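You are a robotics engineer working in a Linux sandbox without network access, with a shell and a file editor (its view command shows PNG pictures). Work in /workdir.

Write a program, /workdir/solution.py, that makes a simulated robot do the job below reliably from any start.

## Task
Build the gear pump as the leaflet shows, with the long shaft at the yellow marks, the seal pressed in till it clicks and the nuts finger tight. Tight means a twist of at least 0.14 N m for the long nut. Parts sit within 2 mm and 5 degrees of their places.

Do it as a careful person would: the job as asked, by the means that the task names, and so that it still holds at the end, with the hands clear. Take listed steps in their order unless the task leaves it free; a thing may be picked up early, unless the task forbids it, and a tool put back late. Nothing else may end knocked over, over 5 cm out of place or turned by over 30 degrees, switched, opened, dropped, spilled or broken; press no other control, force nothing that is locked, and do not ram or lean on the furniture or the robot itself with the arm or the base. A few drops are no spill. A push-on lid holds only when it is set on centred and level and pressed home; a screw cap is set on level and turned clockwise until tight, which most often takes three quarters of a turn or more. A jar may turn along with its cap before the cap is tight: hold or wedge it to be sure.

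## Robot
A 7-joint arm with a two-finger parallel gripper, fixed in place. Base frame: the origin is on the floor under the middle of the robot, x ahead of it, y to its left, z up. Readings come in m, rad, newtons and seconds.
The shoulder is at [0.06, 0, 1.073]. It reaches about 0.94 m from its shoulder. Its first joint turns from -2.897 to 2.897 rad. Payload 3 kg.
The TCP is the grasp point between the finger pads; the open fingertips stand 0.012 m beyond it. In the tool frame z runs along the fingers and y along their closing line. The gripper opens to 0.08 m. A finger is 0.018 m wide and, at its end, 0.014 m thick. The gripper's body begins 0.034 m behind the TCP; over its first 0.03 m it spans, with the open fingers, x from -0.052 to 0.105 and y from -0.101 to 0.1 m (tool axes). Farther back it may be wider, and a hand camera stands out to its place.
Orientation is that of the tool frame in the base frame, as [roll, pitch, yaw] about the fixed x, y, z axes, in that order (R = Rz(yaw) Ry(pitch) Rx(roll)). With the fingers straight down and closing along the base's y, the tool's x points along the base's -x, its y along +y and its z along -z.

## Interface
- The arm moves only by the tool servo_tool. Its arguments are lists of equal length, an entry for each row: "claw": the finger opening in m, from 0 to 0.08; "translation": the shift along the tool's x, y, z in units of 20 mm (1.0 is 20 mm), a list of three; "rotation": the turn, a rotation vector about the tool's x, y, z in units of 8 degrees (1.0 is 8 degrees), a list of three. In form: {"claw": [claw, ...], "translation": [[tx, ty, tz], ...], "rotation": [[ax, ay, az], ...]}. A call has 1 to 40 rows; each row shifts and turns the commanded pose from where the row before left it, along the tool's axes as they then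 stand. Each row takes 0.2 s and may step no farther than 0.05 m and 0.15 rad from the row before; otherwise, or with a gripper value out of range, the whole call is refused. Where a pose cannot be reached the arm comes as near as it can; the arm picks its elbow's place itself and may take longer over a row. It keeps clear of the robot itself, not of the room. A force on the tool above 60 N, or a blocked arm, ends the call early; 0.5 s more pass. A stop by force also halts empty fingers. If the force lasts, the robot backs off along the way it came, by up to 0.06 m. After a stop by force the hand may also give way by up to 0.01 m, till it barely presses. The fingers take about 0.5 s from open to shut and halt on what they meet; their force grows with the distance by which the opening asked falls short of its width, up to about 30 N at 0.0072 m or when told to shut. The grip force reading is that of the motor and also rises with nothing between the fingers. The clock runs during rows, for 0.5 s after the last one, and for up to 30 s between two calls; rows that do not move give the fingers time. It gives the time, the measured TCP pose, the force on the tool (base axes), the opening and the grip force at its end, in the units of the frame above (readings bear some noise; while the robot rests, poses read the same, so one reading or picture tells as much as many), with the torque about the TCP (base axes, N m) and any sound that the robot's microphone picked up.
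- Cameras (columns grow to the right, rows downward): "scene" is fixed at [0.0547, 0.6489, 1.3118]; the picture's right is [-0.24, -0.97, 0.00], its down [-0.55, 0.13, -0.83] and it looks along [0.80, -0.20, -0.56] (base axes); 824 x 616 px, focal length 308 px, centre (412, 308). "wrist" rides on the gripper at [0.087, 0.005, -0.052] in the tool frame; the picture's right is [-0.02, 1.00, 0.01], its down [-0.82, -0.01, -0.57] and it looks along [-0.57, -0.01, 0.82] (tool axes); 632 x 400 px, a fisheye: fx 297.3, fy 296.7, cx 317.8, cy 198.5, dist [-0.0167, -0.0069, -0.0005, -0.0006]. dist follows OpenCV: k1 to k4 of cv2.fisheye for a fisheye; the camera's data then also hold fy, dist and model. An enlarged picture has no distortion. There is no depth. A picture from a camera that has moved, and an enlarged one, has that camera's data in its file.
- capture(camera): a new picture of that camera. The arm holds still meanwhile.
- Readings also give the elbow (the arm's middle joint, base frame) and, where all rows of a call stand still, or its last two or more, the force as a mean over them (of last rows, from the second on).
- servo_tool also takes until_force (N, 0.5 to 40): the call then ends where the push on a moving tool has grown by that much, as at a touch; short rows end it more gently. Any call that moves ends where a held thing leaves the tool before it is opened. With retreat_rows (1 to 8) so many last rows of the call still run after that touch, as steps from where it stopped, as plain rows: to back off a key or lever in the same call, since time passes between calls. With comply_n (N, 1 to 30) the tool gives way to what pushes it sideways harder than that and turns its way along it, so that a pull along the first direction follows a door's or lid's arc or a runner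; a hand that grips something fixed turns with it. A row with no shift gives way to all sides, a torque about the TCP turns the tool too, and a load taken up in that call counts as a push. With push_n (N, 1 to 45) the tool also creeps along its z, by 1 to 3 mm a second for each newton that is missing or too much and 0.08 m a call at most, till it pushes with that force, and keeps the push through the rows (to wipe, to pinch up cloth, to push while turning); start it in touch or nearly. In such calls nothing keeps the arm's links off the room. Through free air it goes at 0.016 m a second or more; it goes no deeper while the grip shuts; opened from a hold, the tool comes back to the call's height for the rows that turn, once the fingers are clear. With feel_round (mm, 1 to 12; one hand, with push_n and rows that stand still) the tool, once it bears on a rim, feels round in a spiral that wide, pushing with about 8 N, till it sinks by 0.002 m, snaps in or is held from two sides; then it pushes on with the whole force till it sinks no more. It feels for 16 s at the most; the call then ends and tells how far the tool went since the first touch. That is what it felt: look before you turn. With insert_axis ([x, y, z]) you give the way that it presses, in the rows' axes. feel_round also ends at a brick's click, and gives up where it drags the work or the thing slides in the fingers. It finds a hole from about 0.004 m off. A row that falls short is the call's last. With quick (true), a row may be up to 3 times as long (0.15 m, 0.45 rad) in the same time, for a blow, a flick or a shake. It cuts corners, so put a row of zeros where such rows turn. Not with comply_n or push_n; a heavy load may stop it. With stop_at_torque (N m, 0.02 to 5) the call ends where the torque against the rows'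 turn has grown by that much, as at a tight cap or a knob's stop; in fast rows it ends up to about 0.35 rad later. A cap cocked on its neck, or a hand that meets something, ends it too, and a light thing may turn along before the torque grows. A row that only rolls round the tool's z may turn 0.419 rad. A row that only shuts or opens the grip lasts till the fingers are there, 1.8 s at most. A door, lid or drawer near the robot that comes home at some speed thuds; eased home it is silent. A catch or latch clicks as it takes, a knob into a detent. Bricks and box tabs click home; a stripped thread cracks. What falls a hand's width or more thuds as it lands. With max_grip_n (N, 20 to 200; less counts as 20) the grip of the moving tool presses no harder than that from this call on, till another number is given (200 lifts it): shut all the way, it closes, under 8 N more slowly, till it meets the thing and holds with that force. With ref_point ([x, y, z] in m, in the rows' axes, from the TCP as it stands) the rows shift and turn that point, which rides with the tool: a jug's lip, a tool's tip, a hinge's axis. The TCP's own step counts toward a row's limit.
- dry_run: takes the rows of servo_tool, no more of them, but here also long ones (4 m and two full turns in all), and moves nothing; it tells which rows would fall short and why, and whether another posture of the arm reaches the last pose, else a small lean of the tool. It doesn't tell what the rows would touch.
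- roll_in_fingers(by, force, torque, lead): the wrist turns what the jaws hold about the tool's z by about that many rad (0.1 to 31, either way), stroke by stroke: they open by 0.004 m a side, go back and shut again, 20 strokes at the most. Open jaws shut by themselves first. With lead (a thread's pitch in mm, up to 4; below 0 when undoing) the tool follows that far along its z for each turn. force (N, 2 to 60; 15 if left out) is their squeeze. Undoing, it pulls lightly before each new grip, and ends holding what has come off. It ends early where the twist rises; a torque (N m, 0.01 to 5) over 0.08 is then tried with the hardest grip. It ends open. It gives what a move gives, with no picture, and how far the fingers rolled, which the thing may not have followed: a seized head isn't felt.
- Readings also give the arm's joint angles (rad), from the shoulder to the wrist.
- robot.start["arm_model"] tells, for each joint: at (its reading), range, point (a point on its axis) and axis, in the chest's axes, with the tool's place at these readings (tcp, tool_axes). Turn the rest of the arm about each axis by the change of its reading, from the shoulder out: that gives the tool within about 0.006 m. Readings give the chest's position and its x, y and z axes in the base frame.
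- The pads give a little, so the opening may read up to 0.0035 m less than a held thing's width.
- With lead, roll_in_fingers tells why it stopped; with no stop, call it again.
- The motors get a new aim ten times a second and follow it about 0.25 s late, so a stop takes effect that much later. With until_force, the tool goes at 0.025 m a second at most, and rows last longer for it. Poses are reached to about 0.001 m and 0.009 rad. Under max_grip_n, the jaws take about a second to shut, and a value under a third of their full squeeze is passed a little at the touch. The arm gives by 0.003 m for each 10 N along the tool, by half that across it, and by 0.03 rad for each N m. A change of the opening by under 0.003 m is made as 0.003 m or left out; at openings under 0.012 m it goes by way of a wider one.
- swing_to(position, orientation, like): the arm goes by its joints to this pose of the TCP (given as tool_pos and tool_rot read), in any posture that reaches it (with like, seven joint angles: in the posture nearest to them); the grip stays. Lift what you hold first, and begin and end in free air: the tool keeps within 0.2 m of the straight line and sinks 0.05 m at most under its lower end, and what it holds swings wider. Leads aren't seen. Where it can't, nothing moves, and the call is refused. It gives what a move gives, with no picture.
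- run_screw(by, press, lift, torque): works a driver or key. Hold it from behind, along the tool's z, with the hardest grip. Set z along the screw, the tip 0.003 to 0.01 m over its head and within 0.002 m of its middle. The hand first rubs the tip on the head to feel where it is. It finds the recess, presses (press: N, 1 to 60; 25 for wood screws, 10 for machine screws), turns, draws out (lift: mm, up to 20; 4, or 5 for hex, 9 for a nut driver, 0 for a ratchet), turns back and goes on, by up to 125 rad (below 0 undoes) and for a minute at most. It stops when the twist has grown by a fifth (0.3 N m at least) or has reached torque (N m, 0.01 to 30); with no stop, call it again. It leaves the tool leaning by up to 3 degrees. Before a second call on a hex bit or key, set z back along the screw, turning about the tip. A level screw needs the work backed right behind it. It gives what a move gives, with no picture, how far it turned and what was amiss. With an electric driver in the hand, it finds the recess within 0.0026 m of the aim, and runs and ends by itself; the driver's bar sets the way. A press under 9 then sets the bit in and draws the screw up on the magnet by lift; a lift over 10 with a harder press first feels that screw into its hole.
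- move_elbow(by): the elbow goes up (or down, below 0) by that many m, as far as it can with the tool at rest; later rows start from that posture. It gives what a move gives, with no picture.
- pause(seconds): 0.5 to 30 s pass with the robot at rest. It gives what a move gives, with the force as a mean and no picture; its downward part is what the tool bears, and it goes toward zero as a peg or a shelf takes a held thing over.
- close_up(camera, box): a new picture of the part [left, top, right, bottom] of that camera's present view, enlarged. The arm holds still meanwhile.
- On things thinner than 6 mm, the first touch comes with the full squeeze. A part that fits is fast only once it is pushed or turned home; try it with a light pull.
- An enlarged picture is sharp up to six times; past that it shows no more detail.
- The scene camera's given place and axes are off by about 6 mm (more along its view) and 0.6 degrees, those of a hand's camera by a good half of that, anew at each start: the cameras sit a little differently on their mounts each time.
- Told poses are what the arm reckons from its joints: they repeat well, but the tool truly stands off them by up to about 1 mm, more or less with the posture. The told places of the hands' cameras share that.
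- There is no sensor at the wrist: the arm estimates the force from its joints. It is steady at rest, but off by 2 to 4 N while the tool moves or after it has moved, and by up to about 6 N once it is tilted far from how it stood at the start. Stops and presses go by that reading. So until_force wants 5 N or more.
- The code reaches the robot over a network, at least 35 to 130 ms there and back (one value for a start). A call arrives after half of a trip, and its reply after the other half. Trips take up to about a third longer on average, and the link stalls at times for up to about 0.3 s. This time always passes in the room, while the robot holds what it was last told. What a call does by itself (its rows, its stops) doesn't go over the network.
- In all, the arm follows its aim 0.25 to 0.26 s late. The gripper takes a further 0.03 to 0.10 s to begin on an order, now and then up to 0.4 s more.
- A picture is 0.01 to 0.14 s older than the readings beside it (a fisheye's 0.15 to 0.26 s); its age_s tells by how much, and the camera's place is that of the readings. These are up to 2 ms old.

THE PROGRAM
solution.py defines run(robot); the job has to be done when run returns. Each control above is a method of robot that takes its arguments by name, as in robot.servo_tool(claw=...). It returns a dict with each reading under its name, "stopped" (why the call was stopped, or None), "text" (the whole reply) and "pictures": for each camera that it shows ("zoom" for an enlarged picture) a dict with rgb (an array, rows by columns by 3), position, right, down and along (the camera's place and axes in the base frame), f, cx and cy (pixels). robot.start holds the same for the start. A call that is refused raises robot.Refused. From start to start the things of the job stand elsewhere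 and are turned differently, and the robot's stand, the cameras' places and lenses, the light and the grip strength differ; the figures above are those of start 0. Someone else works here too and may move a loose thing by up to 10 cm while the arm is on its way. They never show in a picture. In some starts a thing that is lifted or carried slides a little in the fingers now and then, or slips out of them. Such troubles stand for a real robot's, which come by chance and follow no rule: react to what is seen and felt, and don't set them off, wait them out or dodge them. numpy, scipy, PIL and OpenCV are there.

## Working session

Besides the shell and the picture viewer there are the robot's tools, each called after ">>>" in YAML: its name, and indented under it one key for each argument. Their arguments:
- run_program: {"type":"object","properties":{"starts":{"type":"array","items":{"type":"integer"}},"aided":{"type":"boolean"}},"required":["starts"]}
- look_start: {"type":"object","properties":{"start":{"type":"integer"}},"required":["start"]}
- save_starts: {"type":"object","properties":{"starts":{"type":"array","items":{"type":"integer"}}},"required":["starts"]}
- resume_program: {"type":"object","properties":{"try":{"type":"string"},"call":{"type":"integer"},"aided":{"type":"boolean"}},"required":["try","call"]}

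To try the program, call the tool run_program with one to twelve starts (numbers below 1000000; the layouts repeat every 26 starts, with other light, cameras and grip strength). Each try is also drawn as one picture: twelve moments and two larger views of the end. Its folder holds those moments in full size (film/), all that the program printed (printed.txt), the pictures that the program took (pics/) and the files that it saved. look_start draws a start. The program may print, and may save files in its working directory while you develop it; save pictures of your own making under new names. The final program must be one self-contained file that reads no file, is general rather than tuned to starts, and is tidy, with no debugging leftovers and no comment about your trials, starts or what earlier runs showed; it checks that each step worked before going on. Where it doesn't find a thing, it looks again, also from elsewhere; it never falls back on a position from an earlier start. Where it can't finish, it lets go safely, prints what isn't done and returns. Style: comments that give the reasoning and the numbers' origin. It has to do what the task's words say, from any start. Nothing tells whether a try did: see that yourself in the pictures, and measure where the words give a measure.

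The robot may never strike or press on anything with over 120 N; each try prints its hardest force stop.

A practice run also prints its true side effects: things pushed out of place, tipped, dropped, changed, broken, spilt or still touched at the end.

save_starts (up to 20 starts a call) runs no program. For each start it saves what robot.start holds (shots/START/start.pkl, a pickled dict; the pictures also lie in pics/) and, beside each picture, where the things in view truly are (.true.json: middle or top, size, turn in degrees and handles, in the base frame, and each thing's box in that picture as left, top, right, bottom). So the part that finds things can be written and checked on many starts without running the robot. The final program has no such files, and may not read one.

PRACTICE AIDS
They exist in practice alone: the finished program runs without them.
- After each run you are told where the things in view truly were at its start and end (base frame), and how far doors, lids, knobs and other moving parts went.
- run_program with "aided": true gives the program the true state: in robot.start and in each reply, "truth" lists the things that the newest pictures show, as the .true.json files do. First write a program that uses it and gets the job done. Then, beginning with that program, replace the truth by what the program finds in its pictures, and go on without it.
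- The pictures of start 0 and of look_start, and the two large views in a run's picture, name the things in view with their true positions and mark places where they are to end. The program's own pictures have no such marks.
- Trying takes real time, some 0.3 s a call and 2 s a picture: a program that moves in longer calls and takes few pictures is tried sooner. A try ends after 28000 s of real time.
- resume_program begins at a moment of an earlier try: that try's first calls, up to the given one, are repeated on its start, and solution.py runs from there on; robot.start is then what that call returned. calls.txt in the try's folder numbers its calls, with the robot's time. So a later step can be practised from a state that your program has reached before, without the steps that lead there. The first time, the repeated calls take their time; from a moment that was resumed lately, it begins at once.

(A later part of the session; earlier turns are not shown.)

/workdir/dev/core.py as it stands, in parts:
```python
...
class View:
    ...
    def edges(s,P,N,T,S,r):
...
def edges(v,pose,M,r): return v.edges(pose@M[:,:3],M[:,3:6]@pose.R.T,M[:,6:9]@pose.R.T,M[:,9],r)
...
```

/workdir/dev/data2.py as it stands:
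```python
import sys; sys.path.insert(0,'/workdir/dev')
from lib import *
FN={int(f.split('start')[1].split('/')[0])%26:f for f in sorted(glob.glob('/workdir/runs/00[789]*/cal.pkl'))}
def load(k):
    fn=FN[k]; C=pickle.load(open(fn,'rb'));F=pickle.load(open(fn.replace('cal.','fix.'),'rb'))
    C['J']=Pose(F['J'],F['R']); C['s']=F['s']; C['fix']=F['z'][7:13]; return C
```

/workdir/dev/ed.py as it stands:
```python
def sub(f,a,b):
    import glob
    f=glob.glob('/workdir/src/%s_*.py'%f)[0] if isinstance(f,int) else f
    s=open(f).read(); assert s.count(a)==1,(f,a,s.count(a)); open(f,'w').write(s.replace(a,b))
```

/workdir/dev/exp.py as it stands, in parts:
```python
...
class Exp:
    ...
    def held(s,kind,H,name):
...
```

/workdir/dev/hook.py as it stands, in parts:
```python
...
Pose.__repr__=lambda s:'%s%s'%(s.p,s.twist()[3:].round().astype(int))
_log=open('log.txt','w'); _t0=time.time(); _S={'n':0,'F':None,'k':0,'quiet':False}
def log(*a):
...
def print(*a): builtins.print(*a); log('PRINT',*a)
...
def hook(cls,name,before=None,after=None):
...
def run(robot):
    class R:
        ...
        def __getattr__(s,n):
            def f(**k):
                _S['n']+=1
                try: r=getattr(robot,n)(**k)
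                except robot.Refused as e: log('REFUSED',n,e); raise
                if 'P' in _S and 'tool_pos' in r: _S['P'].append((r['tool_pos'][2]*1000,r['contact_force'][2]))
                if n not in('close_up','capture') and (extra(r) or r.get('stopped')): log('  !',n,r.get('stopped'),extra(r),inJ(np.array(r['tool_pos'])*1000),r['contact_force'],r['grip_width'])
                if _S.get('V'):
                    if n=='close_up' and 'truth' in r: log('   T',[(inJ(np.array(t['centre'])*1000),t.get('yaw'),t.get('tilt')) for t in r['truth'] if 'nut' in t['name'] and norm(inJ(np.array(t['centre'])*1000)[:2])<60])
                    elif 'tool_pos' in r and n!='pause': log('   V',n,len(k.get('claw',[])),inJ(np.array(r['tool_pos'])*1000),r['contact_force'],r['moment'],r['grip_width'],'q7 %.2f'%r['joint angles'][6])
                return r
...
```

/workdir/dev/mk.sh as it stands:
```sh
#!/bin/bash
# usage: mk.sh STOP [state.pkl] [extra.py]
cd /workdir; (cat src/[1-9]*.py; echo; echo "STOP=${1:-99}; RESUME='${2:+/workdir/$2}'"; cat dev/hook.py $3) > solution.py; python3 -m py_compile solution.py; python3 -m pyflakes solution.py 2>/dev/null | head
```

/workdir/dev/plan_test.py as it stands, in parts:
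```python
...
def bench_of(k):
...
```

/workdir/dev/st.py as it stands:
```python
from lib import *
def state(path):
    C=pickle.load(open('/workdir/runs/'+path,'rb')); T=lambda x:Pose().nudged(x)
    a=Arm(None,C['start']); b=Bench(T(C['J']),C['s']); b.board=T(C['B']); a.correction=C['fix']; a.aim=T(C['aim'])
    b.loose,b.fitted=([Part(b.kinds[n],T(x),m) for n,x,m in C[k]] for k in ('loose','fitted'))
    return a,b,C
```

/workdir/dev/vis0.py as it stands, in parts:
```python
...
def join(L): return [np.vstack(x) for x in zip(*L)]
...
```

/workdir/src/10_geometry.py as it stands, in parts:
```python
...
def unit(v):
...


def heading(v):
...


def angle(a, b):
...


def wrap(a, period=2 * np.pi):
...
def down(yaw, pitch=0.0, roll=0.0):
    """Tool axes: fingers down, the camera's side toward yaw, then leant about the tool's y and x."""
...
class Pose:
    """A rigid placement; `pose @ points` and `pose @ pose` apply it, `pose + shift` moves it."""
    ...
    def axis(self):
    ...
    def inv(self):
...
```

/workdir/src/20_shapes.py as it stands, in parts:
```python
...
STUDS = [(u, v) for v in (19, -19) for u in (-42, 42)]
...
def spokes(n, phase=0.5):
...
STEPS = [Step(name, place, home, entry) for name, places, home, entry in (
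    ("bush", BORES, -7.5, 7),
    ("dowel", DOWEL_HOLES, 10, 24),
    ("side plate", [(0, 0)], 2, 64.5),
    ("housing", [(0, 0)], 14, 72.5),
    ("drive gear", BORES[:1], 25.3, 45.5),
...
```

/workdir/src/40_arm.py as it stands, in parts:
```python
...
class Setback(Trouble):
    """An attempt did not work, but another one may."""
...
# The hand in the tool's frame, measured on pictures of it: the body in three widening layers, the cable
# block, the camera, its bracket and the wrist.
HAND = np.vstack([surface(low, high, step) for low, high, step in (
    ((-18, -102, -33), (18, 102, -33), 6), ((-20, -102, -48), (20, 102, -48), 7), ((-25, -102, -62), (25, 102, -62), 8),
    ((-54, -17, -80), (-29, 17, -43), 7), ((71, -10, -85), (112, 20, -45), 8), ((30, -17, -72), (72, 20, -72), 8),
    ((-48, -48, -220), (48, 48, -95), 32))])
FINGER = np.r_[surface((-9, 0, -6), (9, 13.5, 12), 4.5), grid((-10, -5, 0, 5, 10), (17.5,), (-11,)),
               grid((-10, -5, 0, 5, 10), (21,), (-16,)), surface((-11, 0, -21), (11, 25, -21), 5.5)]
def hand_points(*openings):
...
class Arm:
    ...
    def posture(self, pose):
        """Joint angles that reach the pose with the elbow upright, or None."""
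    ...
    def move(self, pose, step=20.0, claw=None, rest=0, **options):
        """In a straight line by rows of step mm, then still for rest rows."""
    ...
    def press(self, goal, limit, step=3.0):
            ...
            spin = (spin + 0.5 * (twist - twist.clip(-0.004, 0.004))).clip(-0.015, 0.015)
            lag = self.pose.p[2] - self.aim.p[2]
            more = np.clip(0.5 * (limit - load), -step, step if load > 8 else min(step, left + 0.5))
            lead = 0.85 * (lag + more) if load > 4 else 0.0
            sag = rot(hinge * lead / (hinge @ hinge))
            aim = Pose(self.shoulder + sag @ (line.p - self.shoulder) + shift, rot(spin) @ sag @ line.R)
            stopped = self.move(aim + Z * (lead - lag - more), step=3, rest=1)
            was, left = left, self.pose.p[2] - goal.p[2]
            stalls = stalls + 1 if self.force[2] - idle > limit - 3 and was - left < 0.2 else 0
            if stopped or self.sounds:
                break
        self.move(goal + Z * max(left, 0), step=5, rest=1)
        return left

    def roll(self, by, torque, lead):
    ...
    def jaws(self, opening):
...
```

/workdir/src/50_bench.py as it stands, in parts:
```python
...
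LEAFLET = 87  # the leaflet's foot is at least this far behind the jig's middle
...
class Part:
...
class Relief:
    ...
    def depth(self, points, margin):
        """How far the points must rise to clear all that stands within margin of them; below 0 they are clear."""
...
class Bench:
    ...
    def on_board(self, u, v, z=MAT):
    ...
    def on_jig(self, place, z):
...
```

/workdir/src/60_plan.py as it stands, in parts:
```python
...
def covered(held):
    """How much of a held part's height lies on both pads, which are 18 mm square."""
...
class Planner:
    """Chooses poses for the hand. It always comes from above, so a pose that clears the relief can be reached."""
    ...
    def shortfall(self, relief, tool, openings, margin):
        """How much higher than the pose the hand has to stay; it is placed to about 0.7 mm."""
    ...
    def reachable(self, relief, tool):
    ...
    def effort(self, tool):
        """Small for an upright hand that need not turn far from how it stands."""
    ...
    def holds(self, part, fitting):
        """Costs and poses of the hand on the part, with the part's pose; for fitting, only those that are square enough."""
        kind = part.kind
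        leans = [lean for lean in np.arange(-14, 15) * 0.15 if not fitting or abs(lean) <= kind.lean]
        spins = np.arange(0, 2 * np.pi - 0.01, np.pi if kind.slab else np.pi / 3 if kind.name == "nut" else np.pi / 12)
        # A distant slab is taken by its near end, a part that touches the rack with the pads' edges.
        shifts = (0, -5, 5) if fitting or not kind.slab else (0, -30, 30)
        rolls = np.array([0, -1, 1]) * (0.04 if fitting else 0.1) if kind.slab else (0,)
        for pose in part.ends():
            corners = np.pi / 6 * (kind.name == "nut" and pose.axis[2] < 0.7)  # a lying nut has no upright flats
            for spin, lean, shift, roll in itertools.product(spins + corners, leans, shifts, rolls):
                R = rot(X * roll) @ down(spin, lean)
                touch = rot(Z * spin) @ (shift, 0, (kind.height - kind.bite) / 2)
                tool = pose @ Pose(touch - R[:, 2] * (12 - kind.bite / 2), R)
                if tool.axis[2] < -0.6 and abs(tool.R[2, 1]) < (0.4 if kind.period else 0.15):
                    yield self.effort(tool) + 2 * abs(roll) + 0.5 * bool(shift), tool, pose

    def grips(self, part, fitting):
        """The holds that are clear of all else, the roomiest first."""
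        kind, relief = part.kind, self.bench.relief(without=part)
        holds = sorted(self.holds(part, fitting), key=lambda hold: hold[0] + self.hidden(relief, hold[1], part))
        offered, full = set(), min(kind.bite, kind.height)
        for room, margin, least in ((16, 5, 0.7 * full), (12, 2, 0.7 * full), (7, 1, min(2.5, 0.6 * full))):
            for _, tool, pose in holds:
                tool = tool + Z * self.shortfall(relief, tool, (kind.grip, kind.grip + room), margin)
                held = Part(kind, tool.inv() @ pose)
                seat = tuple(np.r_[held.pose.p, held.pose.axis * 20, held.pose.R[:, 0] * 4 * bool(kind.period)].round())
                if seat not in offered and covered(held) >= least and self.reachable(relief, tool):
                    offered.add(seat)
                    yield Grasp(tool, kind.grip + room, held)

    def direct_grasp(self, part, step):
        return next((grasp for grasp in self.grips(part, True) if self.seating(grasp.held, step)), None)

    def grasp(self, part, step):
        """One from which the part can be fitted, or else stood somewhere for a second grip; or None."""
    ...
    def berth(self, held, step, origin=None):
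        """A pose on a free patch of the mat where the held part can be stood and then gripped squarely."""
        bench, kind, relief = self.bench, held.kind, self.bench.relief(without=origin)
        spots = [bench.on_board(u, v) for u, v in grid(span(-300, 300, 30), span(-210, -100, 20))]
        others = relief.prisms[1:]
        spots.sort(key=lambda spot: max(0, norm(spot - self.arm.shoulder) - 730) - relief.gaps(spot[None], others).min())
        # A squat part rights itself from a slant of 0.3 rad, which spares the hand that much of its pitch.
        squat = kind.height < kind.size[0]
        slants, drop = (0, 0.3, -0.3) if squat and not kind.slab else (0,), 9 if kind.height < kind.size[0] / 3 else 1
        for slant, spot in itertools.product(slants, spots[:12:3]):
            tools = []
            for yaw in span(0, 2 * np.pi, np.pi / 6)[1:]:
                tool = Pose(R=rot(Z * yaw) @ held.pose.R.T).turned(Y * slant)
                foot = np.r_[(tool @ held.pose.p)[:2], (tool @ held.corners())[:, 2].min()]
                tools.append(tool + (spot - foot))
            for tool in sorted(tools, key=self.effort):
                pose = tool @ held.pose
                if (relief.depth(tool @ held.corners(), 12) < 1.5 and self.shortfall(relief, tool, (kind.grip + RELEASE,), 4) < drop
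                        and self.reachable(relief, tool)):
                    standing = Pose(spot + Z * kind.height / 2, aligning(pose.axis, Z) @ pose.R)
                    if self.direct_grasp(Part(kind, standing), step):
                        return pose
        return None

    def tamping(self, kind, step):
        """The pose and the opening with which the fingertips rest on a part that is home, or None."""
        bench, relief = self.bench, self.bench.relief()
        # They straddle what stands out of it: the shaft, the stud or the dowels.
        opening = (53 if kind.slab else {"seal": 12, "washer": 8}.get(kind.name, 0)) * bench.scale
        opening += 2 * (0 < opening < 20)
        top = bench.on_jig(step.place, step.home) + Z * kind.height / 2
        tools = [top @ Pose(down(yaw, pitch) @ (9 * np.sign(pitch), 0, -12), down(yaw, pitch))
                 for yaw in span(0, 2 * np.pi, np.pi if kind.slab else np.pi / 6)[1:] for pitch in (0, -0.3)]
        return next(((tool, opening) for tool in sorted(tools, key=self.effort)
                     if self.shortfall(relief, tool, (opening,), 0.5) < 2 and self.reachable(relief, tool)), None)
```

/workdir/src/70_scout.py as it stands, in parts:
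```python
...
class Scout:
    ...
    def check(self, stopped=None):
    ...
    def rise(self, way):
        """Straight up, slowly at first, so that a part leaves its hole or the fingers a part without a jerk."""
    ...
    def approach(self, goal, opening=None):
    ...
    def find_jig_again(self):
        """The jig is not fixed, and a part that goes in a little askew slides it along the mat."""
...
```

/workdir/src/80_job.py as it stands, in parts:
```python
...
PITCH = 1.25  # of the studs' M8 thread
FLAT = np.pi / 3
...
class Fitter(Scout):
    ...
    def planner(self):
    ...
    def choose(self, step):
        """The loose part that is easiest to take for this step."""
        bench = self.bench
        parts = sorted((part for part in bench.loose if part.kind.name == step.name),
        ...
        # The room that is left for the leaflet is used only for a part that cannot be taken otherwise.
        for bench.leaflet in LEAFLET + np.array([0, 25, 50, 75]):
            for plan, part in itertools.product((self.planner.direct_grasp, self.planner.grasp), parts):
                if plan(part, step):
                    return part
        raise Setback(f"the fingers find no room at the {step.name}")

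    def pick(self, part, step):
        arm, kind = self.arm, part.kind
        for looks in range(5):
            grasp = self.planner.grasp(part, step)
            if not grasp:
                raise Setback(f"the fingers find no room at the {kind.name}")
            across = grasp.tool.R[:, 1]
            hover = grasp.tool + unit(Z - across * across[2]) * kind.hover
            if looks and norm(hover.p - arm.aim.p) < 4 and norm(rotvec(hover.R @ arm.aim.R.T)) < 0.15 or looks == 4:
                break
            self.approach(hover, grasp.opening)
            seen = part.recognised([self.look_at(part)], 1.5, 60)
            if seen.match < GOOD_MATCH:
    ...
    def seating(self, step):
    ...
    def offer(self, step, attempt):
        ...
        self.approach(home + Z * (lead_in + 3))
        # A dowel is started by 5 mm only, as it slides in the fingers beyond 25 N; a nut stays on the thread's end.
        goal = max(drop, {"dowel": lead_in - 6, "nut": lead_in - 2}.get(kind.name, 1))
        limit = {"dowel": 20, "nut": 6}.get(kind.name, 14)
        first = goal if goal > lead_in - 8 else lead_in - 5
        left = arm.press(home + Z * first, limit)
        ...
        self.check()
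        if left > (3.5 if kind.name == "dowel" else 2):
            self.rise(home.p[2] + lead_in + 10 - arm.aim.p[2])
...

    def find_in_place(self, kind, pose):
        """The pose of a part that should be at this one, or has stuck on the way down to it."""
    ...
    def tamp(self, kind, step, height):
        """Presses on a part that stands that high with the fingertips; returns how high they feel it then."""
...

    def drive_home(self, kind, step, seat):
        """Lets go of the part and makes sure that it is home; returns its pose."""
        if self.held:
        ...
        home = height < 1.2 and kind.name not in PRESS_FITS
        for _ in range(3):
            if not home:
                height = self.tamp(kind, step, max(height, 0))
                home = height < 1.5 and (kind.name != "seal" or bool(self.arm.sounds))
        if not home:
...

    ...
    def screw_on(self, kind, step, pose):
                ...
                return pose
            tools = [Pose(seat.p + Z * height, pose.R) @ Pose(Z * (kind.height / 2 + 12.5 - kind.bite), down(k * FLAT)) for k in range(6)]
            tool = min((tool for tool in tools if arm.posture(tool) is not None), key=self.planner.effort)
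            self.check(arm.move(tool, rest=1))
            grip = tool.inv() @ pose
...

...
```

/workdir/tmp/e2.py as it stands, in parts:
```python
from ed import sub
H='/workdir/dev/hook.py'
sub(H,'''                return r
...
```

```bash
cd /workdir && for d in runs/028_* runs/029*; do echo $d $(stat -c %y $d/state00.pkl 2>/dev/null | cut -c12-19) $(stat -c %y $d/log.txt | cut -c12-19) $(stat -c %y $d/film.png | cut -c12-19) $(stat -c %y $d/solution.py | cut -c12-19) $(tail -1 $d/log.txt); done; for d in runs/025_*; do echo $d $(stat -c %y $d/film.png | cut -c12-19) $(stat -c %y $d/solution.py | cut -c12-19); done; sed -n '594,632p' runs/029_start1/calls.txt | tr '\n' ';'; nproc; du -sh runs; df -h . | tail -1
```

```text
runs/028_start0 17:55:57 18:23:56 00:00:00 17:52:53 713|847|1863 END
runs/028_start1 17:55:00 18:19:51 00:00:00 17:52:47 515|682|1623 END
runs/028_start10 17:56:14 18:02:59 00:00:00 17:53:32 414|485|566 END
runs/028_start2 17:55:24 18:25:19 00:00:00 17:53:00 545|748|1938 END
runs/028_start20 17:56:01 18:04:30 00:00:00 17:53:00 259|345|689 END
runs/028_start5 17:56:20 18:09:21 00:00:00 17:53:16 359|527|964 END
runs/029_start1 19:21:28 00:00:00 18:30:36 631|869|3051 END
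runs/025_start130 00:00:00 16:30:53
runs/025_start133 00:00:00 16:30:52
runs/025_start134 00:00:00 16:29:38
runs/025_start140 00:00:00 16:30:39
runs/025_start142 00:00:00 16:30:58
runs/025_start143 00:00:00 16:29:46
runs/025_start144 00:00:00 16:29:35
runs/025_start146 00:00:00 16:29:46
runs/025_start149 00:00:00 16:30:07
runs/025_start150 00:00:00 16:30:24
runs/025_start152 00:00:00 16:30:17
runs/025_start154 00:00:00 16:30:25
594 760.7 s servo_tool;595 763.6 s servo_tool;596 765.0 s servo_tool;597 766.3 s pause;598 766.4 s close_up;599 766.5 s close_up;600 767.5 s servo_tool;601 770.9 s servo_tool;602 774.8 s servo_tool;603 780.1 s servo_tool;604 785.0 s servo_tool;605 789.6 s servo_tool;606 793.5 s servo_tool;607 797.9 s servo_tool;608 801.9 s servo_tool;609 807.2 s servo_tool;610 811.2 s servo_tool;611 815.5 s servo_tool;612 819.4 s servo_tool;613 823.8 s servo_tool;614 827.0 s servo_tool;615 829.1 s servo_tool;616 830.4 s pause;617 830.5 s close_up;618 830.6 s close_up;619 831.6 s servo_tool;620 835.6 s servo_tool;621 838.7 s servo_tool;622 840.1 s servo_tool;623 841.4 s pause;624 841.5 s close_up;625 841.6 s close_up;626 844.4 s servo_tool;627 865.6 s roll_in_fingers;628 867.0 s pause;629 867.0 s close_up;630 867.1 s close_up;631 868.6 s servo_tool;2
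2.4G	runs
/dev/vda        252G  3.8G   78G   5% /
```

View /workdir/runs/029_start1/film.png

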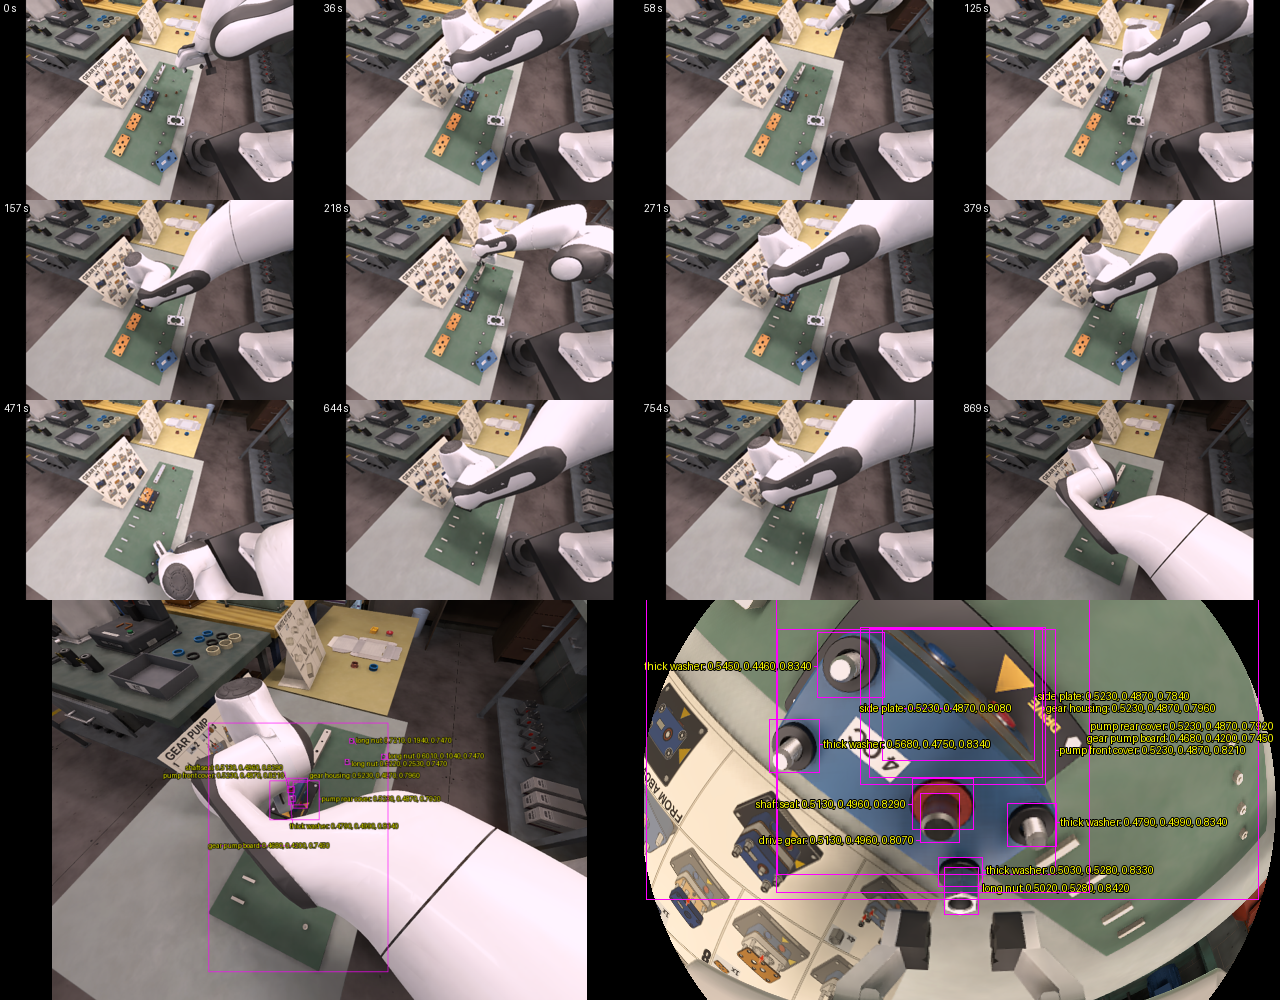

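```bash
cd /workdir; dev/lg 028_start5 | cut -c1-220 | awk '/STEP 3 /,/STEP 4 /'; cat dev/data3.py | head -20; ls runs | tr '\n' ' '
```

```text
185|254|348 STEP 3 dowel
185|254|361 pick [326.3 6.1 -16.9]
190|284|384 see dowel 0.54 d [-0.5 -0.4 -0.8][0 0 0] J [326.3 5.4 -17.7]
195|297|404 see dowel 0.62 d [0.2 -0.4 -0.6][3 0 0] J [326.5 5.7 13.6]
195|297|404 held [9.1 0.1 18.7] [-567 -1 -824] w 6.5 50.1
195|297|404 set_down
199|307|414 see dowel 0.55 d [-0.6 2.5 0.6][26 14 0] J [-86.9 -134.6 2.2]
199|307|414 see dowel 0.56 d [-0.5 2.3 0.6][43 12 0] J [-87 -134.5 2.2]
205|314|431 press [-86.9 -133.8 0.2] left 2.9 3.0/1 2.9/3 2.9/4 2.9/1 2.9/1
207|317|439 pick [-87.3 -132.7 -17.6]
212|327|445 see dowel 0.67 d [0.4 -3.3 0.6][2 1 0] J [-87.1 -129.3 -17]
217|334|456 see dowel 0.54 d [0.6 -0.1 -0.3][-12 -1 0] J [-87.2 -129.5 14.8]
217|334|456 see dowel 0.54 d [0.6 -0.1 -0.2][-12 -1 0] J [-87.2 -129.6 14.8]
217|334|456 held [0.6 0.1 21] [-1 -12 -1000] w 6.7 50.2
221|341|464 jig 0.83 [0.5 0.2 0.4][0 0 -2]
222|341|465 see dowel 0.50 d [0 0.1 0][4 0 0] J [-0.6 -20.7 38.2]
222|341|465 see dowel 0.50 d [0 0.1 0][4 0 0] J [-0.6 -20.7 38.2]
228|348|485 press [-0.1 -20.3 38.3] left -0.6 6.5/0 4.4/3 4.2/8 -0.6/5 -0.6/-1
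232|353|490 see dowel 0.32 d [0.1 -0.4 -0.7][0 0 0] J [-0.4 -21 9]
232|353|490 see dowel 0.69 d [0.1 -0.4 2.1][5 2 0] J [-0.4 -21 16.8]
232|353|490 tamp 7.1
239|361|510 press [0 -20.9 45.1] left -0.4 6.7/5 2.8/6 -0.4/7 -0.5/1
240|362|512 tamped -0.4
240|362|512 STEP 4 side plate
from data2 import *
import json,os
def pic(f):
    p=json.load(open(f[:-4]+'.json')); p['rgb']=cv2.imread(f)[...,::-1].copy(); return p
def load3(st):
    d='/workdir/runs/025_start%d/'%st
    Zs=sorted(glob.glob(d+'pics/*zoom.png'))
    x=np.array([l for l in open(d+'log.txt') if l.startswith('ls')][-1].split('[')[1].split(']')[0].split(),float)
    fix,s=x[6:12],x[12]/100
    C=load(st%26 if st%26!=16 else 0)
    if not os.path.exists(d+'J.npy'):
        V=[View(pic(f),fix) for f in Zs[-24:-20]]
        g=[g for v in V for g in jig_guesses(v,s)][0]
        J,q=fit(V[-1:],g,scaled(jig_outline(),s),(4,4,8,15,15,30),2000)
        J,q=fit(V,J,scaled(jig_outline(),s),(2,2,2,10,10,10),2000); print('jig',q)
        np.save(d+'J.npy',J.twist())
    J=Pose().nudged(np.load(d+'J.npy'))
    b=Bench(J,s); a=Arm(None,C['start'])
    V=[View(pic(f),fix) for f in Zs[-20:]]
    for v in V:
003_start20 004_start0 005_start0 006_start0 006_start15 006_start6 007_start5 008_start104 008_start105 008_start106 008_start107 008_start108 008_start110 008_start111 008_start112 008_start113 008_start114 008_start115 008_start116 009_start117 009_start118 009_start119 009_start121 009_start122 009_start123 009_start124 009_start125 009_start126 009_start127 009_start128 009_start129 010_start0 011_start0 012_start0 013_start0 014_start0 015_start0 016_start0 017_start0 018_start0 019_start0 020_start0 021_start0 022_start0 023_start0 024_start140 024_start144 025_start130 025_start133 025_start134 025_start140 025_start142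 025_start143 025_start144 025_start146 025_start149 025_start150 025_start152 025_start154 026_start1 027_start1 027_start2 028_start0 028_start1 028_start10 028_start2 028_start20 028_start5 029_start1 
```

```bash
cd /workdir && cat > tmp/e3.py <<'EOF'
from ed import sub
sub(40,'''# block, the camera, its bracket and the wrist.
''','''# block, the camera, its bracket, the wrist's handle and the round wrist itself.
''')
sub(40,'''    ((-48, -48, -220), (48, 48, -95), 32))])
''','''    ((-105, -22, -150), (-45, 22, -118), 22))] + [spokes(20) * 48 + Z * z for z in (-97, -135, -175, -220)])
''')
sub(60,'''                    yield self.effort(tool) + 2 * abs(roll) + 0.5 * bool(shift), tool, pose
''','''                    # A lean below 0 lowers the camera till it sees the part side-on and cannot tell its tilt.
                    yield self.effort(tool) + 2 * abs(roll) + 0.5 * bool(shift) - 2.5 * min(lean, 0), tool, pose
''')
sub(60,'''        # A distant slab is taken by its near end, a part that touches the rack with the pads' edges.
''','''        # A part that lies close to something is taken off its middle.
''')
sub(60,'''    def tamping(self, kind, step):
''','''    def clear(self, tool, opening, without=None):
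        relief = self.bench.relief(without)
        return self.shortfall(relief, tool, (opening,), 1) == 0 and self.reachable(relief, tool)

    def haul(self, part, step):
        """For a slab beyond reach: where the shut fingertips come down behind it, where they end, and its pose then."""
        kind, mat = part.kind, self.bench.on_board(0, 0)[2]
        outward = unit(part.pose.R[:, 1] * (1, 1, 0)) * np.sign(part.pose.R[:, 1] @ (part.pose.p - self.arm.shoulder))

        def behind(pose, gap, lean):
            overhang = (pose.p[2] + kind.height / 2 - mat - 1.5) * np.tan(lean)
            tip = np.r_[(pose.p + outward * (kind.grip / 2 + overhang + gap))[:2], mat + 1.5]
            return Pose(tip, down(heading(outward), lean)) @ Pose((9, 0, -12))

        # A plate either stays level on its rails, which reach 18 mm from its middle, or comes right off them.
        ends = part.pose + outward * -11, part.pose + (outward * -56 + Z * (mat + kind.height / 2 - part.pose.p[2]))
        for end, lean in itertools.product(ends, (0.3, 0.45, 0.6, 0.75)):
            first, last = behind(part.pose, 5, lean), behind(end, 0, lean)
            if self.clear(first, 0) and self.clear(last, 0, part) and self.direct_grasp(Part(kind, end), step, part):
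                return first, last, end
        return None

    def pinch(self, part):
        """A pose of the hand on a standing pin, with the fingers closing across their present line; or None."""
        tools = (tool for _, tool, _ in sorted(self.holds(part, True), key=lambda hold: hold[0]))
        return next((tool for tool in tools if abs(tool.R[:, 1] @ self.arm.aim.R[:, 1]) < 0.3 and self.clear(tool, 20)), None)

    def tamping(self, kind, step):
''')
sub(60,'''    def grips(self, part, fitting):
        """The holds that are clear of all else, the roomiest first."""
        kind, relief = part.kind, self.bench.relief(without=part)
''','''    def grips(self, part, fitting, origin=None):
        """The holds that are clear of all else, the roomiest first; origin is the part before a planned move."""
        kind, relief = part.kind, self.bench.relief(without=origin or part)
''')
sub(60,'''    def direct_grasp(self, part, step):
        return next((grasp for grasp in self.grips(part, True) if self.seating(grasp.held, step)), None)
''','''    def direct_grasp(self, part, step, origin=None):
        return next((grasp for grasp in self.grips(part, True, origin) if self.seating(grasp.held, step)), None)
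''')
sub(60,'''self.direct_grasp(Part(kind, standing), step):''','''self.direct_grasp(Part(kind, standing), step, origin):''')
sub(80,'''        for bench.leaflet in LEAFLET + np.array([0, 25, 50, 75]):
            for plan, part in itertools.product((self.planner.direct_grasp, self.planner.grasp), parts):
                if plan(part, step):
                    return part
        raise Setback(f"the fingers find no room at the {step.name}")
''','''        for bench.leaflet in LEAFLET + np.array([0, 25, 50, 75]):
            for way, part in itertools.product((self.planner.direct_grasp, self.draw_near, self.planner.grasp), parts):
                if way(part, step):
                    return part
        raise Setback(f"the fingers find no room at the {step.name}")

    def draw_near(self, part, step):
        """Pulls a slab toward the robot if that brings it within reach of an upright hand."""
        plan = part.kind.slab and self.planner.haul(part, step)
        if plan:
            first, last, end = plan
            self.approach(first, 0)
            self.check(self.arm.move(last, step=3, until_force=10))
            part.pose = end
            self.arm.move(last + unit(first.p - last.p) * 4)
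            self.rise(25)
        return bool(plan)
''')
sub(80,'''        # A dowel is started by 5 mm only, as it slides in the fingers beyond 25 N; a nut stays on the thread's end.
        goal = max(drop, {"dowel": lead_in - 6, "nut": lead_in - 2}.get(kind.name, 1))
        limit = {"dowel": 20, "nut": 6}.get(kind.name, 14)
''','''        # A dowel is only started, as it slides in the fingers beyond 25 N; a nut stays on the thread's end.
        goal, limit, slack = {"dowel": (lead_in - 6, 20, 4.5), "nut": (lead_in - 1.5, 6, 3)}.get(kind.name, (1, 14, 2))
        goal = max(goal, drop)
''')
sub(80,'''        if left > (3.5 if kind.name == "dowel" else 2):''','''        if left > slack:''')
sub(80,'''    def drive_home(self, kind, step, seat):
''','''    def true_up(self, part):
        """Pinches a cocked dowel upright over its hole, first along one line and then across it."""
        for _ in range(2):
            tool = self.planner.pinch(part)
            if tool:
                self.approach(tool, 20)
                self.arm.jaws(0)
                self.arm.jaws(20)
                self.rise(part.kind.hover)

    def drive_home(self, kind, step, seat):
''')
sub(80,'''        for _ in range(3):
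            if not home:
                height = self.tamp(kind, step, max(height, 0))
''','''        for attempt in range(3):
            if not home:
                if attempt and kind.name == "dowel":
                    self.true_up(Part(kind, seat + Z * height))
                height = self.tamp(kind, step, max(height, 0))
''')
sub(80,'''            tools = [Pose(seat.p + Z * height, pose.R) @ Pose(Z * (kind.height / 2 + 12.5 - kind.bite), down(k * FLAT)) for k in range(6)]
            tool = min((tool for tool in tools if arm.posture(tool) is not None), key=self.planner.effort)
''','''            # The nearest pair of flats that the wrist can turn to; a turn to the left lowers its joint's angle.
            yaw = heading(arm.aim.R[:, 0])
            turns = wrap(heading(pose.R[:, 0]) - yaw, FLAT) + np.array([0, FLAT, -FLAT])
            yaw += next(turn for turn in turns if arm.limits[6, 0] + 0.05 < arm.joints[6] - turn < arm.limits[6, 1] - 0.05)
            tool = Pose(seat.p + Z * (height + kind.height / 2 + 12.5 - kind.bite), down(yaw))
''')
sub(40,'''was - left < 0.2 else 0''','''was - left < 0.3 else 0''')
EOF
dev/py tmp/e3.py
cat > tmp/t2.py <<'EOF'
from plan_test import *
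for k in map(int,sys.argv[2:]):
    a,b=bench_of(k); P=Planner(a,b); out=[]; t0=time.time()
    for p in b.loose: p.pose=p.pose+unit((p.pose.p-a.shoulder)*[1,1,0])*float(sys.argv[1])
    far=max(norm((b.on_jig(s,70).p-a.shoulder)[:2]) for s in STUDS)
    for st in STEPS:
        kd=b.kinds[st.name]; L=sorted([p for p in b.loose if p.kind is kd],key=lambda p:norm(p.pose.p-a.shoulder))
        if L:
            p=L[0]; r=norm((p.pose.p-a.shoulder)[:2])
            if r>785:
              g=P.direct_grasp(p,st); h=not g and kd.slab and P.haul(p,st); g=g or h or P.grasp(p,st)
              if not g: out.append('NONE:%s%s r%.0f'%(st.name,(b.jig.inv()@p.pose.p).round(),r))
              elif h: out.append('haul %.0f lean %.2f'%(norm(h[2].p-p.pose.p),angle(h[0].axis,-Z)))
              else:
                s=st.name[:2]+'%+.0f r%.0f'%(np.arcsin(g.held.pose.axis[0])*100,r)+('' if g.opening-kd.grip>15 else 'o%.0f'%(g.opening-kd.grip))
                if not P.seating(g.held,st): s+='B c%.1f'%covered(g.held)
                out.append(s)
            b.loose.remove(p)
        b.fitted.append(Part(kd,b.on_jig(st.place,st.home)))
    print(k,'%.0fs stud %.0f'%(time.time()-t0,far),' | '.join(out),flush=True)
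EOF
(TO=500 dev/py tmp/t2.py 3 0 1 2 3 4 5 6 7 8 9 10 11 > tmp/t2a.out &) ; TO=500 dev/py tmp/t2.py 3 12 13 14 15 17 18 19 20 21 22 23 24 25; sleep 45; cat tmp/t2a.out
```

```text
12 1s stud 703 bu-30 r821 | do+0 r796 | do+30 r833
13 0s stud 699 bu-15 r814 | do+0 r789
14 3s stud 758 bu-15 r813 | do+30 r840 | do+45 r877 | dr+0 r788 | id+15 r813 | se+0 r792
15 0s stud 694 do+0 r798
17 1s stud 736 do+15 r823 | do+30 r855 | id+0 r794
18 2s stud 753 do+30 r843 | do+30 r849 | dr+0 r788 | id+15 r814
19 0s stud 686 do+0 r791
20 1s stud 714 do+0 r787 | do+30 r836 | se+0 r796
21 1s stud 745 do+15 r803 | do+15 r828
22 1s stud 713 do+15 r817 | do+45 r862
23 0s stud 696 
24 0s stud 690 
25 0s stud 680 do+0 r787
0 5s stud 798 do+30 r831 | do+45 r867 | si+0 r805 | dr+15 r809 | id+15 r825 | NONE:side plate[-316 17 -31] r842
1 0s stud 696 
2 1s stud 701 do+15 r804 | do+30 r838
3 0s stud 681 
4 16s stud 787 do+30 r837 | do+60 r888B c16.6 | dr+15 r813 | id+0 r787 | si+0 r790 | se+15 r826
5 16s stud 794 do+30 r847 | do+75 r895B c17.2 | dr+15 r820 | id+30 r842 | si+0 r790
6 0s stud 686 
7 3s stud 780 bu-15 r790 | do+45 r858 | do+45 r862 | dr+15 r809 | id+15 r831
8 3s stud 784 do+45 r863 | do+45 r865 | dr+15 r814 | id+30 r837 | se+0 r788
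9 2s stud 781 do+15 r810 | do+45 r857 | dr+0 r795 | id+15 r812 | haul 11 lean 0.45
10 6s stud 774 NONE:bush[-53 86 -42] r835 | do+15 r826 | do+30 r835 | dr+0 r788 | id+15 r805 | si+0 r806 | se+30 r844
11 2s stud 781 bu-15 r820 | do+30 r842 | do+45 r867 | dr+0 r800 | id+15 r819 | si+0 r803 | se+0 r796
```

```bash
cd /workdir && cat > tmp/t1.py <<'EOF'
from st import *
a,b,C=state('028_start0/state08.pkl'); P=Planner(a,b)
p=[p for p in b.loose if p.kind.name=='side plate'][0]
cl=Planner.clear
def clear(s,tool,o,without=None):
    rel=b.relief(without); pts=tool@hand_points(o); d=[rel.depth(q[None],1) for q in pts]; i=np.argmax(d)
    print(' clear',b.jig.inv()@tool.p,'lean %.2f'%angle(tool.axis,-Z),P.shortfall(rel,tool,(o,),1),hand_points(o)[i],a.posture(tool),P.reachable(rel,tool)); return cl(s,tool,o,without)
Planner.clear=clear
for b.leaflet in (87,112): print(P.haul(p,STEPS[8]))
a,b,C=state('028_start10/state01.pkl'); P=Planner(a,b)
p=[p for p in b.loose if p.kind.name=='bush'][0]; p0=p.pose
print(b.jig.inv()@a.shoulder)
for dv in (0,1,3):
  p.pose=p0+b.jig.R[:,1]*dv
  for b.leaflet in (87,112,137):
    g=P.direct_grasp(p,STEPS[1]); 
    print(dv,b.leaflet,g and ((b.jig.inv()@g.tool).R[:,0],g.held.pose.axis,g.opening,covered(g.held)))
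EOF
TO=300 dev/py tmp/t1.py
```

```text
 clear [-314.14 56.48 -26.31] lean 0.30 12.210636515990313 [112 20 -45] None False
 clear [-314.14 56.07 -25.71] lean 0.45 0.0 [-9 0 12] None False
 clear [-314.14 55.88 -25.45] lean 0.60 0.0 [-9 0 12] None False
 clear [-314.14 56.14 -25.52] lean 0.75 1.4129382152673997 [-54 -17 -43] [1.01 1.44 0 0.73 -0.74 0.32 -2.19] True
 clear [-314.14 56.48 -26.31] lean 0.30 12.210636515990313 [112 20 -45] None False
 clear [-314.14 56.07 -25.71] lean 0.45 0.0 [-9 0 12] None False
 clear [-314.14 55.88 -25.45] lean 0.60 0.0 [-9 0 12] None False
 clear [-314.14 56.14 -25.52] lean 0.75 1.4129382152673997 [-54 -17 -43] [1.01 1.44 0 0.73 -0.74 0.32 -2.19] True
None
 clear [-314.14 56.48 -26.31] lean 0.30 0.0 [-9 0 12] None False
 clear [-314.14 56.07 -25.71] lean 0.45 0.0 [-9 0 12] None False
 clear [-314.14 55.88 -25.45] lean 0.60 0.0 [-9 0 12] None False
 clear [-314.14 56.14 -25.52] lean 0.75 1.4129382152673997 [-54 -17 -43] [1.01 1.44 0 0.73 -0.74 0.32 -2.19] True
 clear [-314.14 56.48 -26.31] lean 0.30 0.0 [-9 0 12] None False
 clear [-314.14 56.07 -25.71] lean 0.45 0.0 [-9 0 12] None False
 clear [-314.14 55.88 -25.45] lean 0.60 0.0 [-9 0 12] None False
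 clear [-314.14 56.14 -25.52] lean 0.75 1.4129382152673997 [-54 -17 -43] [1.01 1.44 0 0.73 -0.74 0.32 -2.19] True
None
[-50.66 -749.68 281.23]
0 87 None
0 112 (array([-0.19, -0.94, -0.3 ]), array([-0.3 , 0 , -0.96]), (24.563263537940518), (6.981397256331356))
0 137 (array([-0.19, -0.94, -0.3 ]), array([-0.3 , 0 , -0.96]), (24.563263537940518), (6.981397256331356))
1 87 None
1 112 (array([-0.19, -0.94, -0.3 ]), array([-0.3 , 0 , -0.96]), (29.563263537940518), (6.981397256331356))
1 137 (array([-0.19, -0.94, -0.3 ]), array([-0.3 , 0 , -0.96]), (29.563263537940518), (6.981397256331356))
3 87 None
3 112 (array([-0.42, -0.86, -0.3 ]), array([-0.3 , 0 , -0.96]), (24.563263537940518), (3.2931119133638473))
3 137 (array([-0.42, -0.86, -0.3 ]), array([-0.3 , 0 , -0.96]), (24.563263537940518), (3.2931119133638473))
```

```bash
cd /workdir && cat > tmp/e4.py <<'EOF'
from ed import sub
sub(60,'''            overhang = (pose.p[2] + kind.height / 2 - mat - 1.5) * np.tan(lean)
            tip = np.r_[(pose.p + outward * (kind.grip / 2 + overhang + gap))[:2], mat + 1.5]
            return Pose(tip, down(heading(outward), lean)) @ Pose((9, 0, -12))
''','''            brim = pose.p + outward * (kind.grip / 2 + gap) + Z * kind.height / 2
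            tip = brim + (outward * np.tan(lean) - Z) * min(5, brim[2] - mat - 1.3)
            return Pose(tip, down(heading(outward), lean)) @ Pose((9, 0, -12))
''')
sub(60,'''(0.3, 0.45, 0.6, 0.75)):''','''(0.3, 0.45, 0.6, 0.7, 0.8)):''')
EOF
dev/py tmp/e4.py; TO=500 dev/py tmp/t2.py 3 0 9; TO=500 dev/py tmp/t2.py 8 0 9 10 11
cat > dev/torque.py <<'EOF'

def torque_test(F):
    arm=F.arm; part=F.bench.fitted[-1]; kind=part.kind; pose=part.pose; _S['V']=1
    arm.move(arm.aim+Z*-(kind.bite+8),step=4,rest=1)
    for tq in (0.2,0.3,0.4,0.55,0.8):
        grip=arm.pose.inv()@pose
        arm.roll(1.0,tq,PITCH); was=pose
        pose=F.find_in_place(kind,Pose(pose.p,(arm.pose@grip).R)); j=F.bench.jig; F.find_jig_again()
        log('TORQUE',tq,'nut turned %.1f deg'%np.degrees(wrap(heading(was.R[:,0])-heading(pose.R[:,0]),FLAT)),'jig %.1f deg'%np.degrees(heading(j.R[:,0])-heading(F.bench.jig.R[:,0])),arm.sounds)
        if 'crack' in arm.sounds or angle(j.R[:,0],F.bench.jig.R[:,0])>.03: break
        arm.move(Pose(pose.p+Z*(kind.height/2+12.5-kind.bite),down(heading(arm.aim.R[:,0]))),rest=1)
    F.rise(20); _S['V']=0
def _tt(r,F,st):
    if st is STEPS[-1]: torque_test(F)
hook(Fitter,'fit_part',after=_tt)
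EOF
dev/mk.sh 99 "" dev/torque.py
```

```text
0 6s stud 798 do+30 r831 | do+45 r867 | si+0 r805 | dr+15 r809 | id+15 r825 | haul 57 lean 0.60
9 2s stud 781 do+15 r810 | do+45 r857 | dr+0 r795 | id+15 r812 | haul 11 lean 0.45
0 4s stud 798 do+30 r836 | do+45 r872 | si+15 r810 | dr+15 r814 | id+15 r830 | haul 57 lean 0.70
9 2s stud 781 bu-15 r785 | do+15 r815 | do+45 r862 | si+0 r789 | dr+0 r800 | id+15 r817 | haul 11 lean 0.45
10 7s stud 774 NONE:bush[-53 91 -42] r840 | do+15 r831 | do+30 r840 | dr+0 r793 | id+15 r810 | si+15 r811 | se+30 r849
11 3s stud 781 bu-15 r825 | do+30 r847 | do+45 r872 | dr+15 r805 | id+15 r824 | si+15 r808 | se+15 r801
```

```bash
cd /workdir && cat > tmp/e5.py <<'EOF'
from ed import sub
H='/workdir/dev/hook.py'
sub(H,'''                if _S.get('V'):
''','''                if 'truth' in r:
                    pickle.dump((_S['n'],r['truth']),_tr); _tr.flush()
                if _S.get('V'):
''')
sub(H,'''_log=open('log.txt','w');''','''_log=open('log.txt','w'); _tr=open('truth.pkl','wb');''')
EOF
dev/py tmp/e5.py; dev/mk.sh 99 "" dev/torque.py
```

```text
(no output)
```

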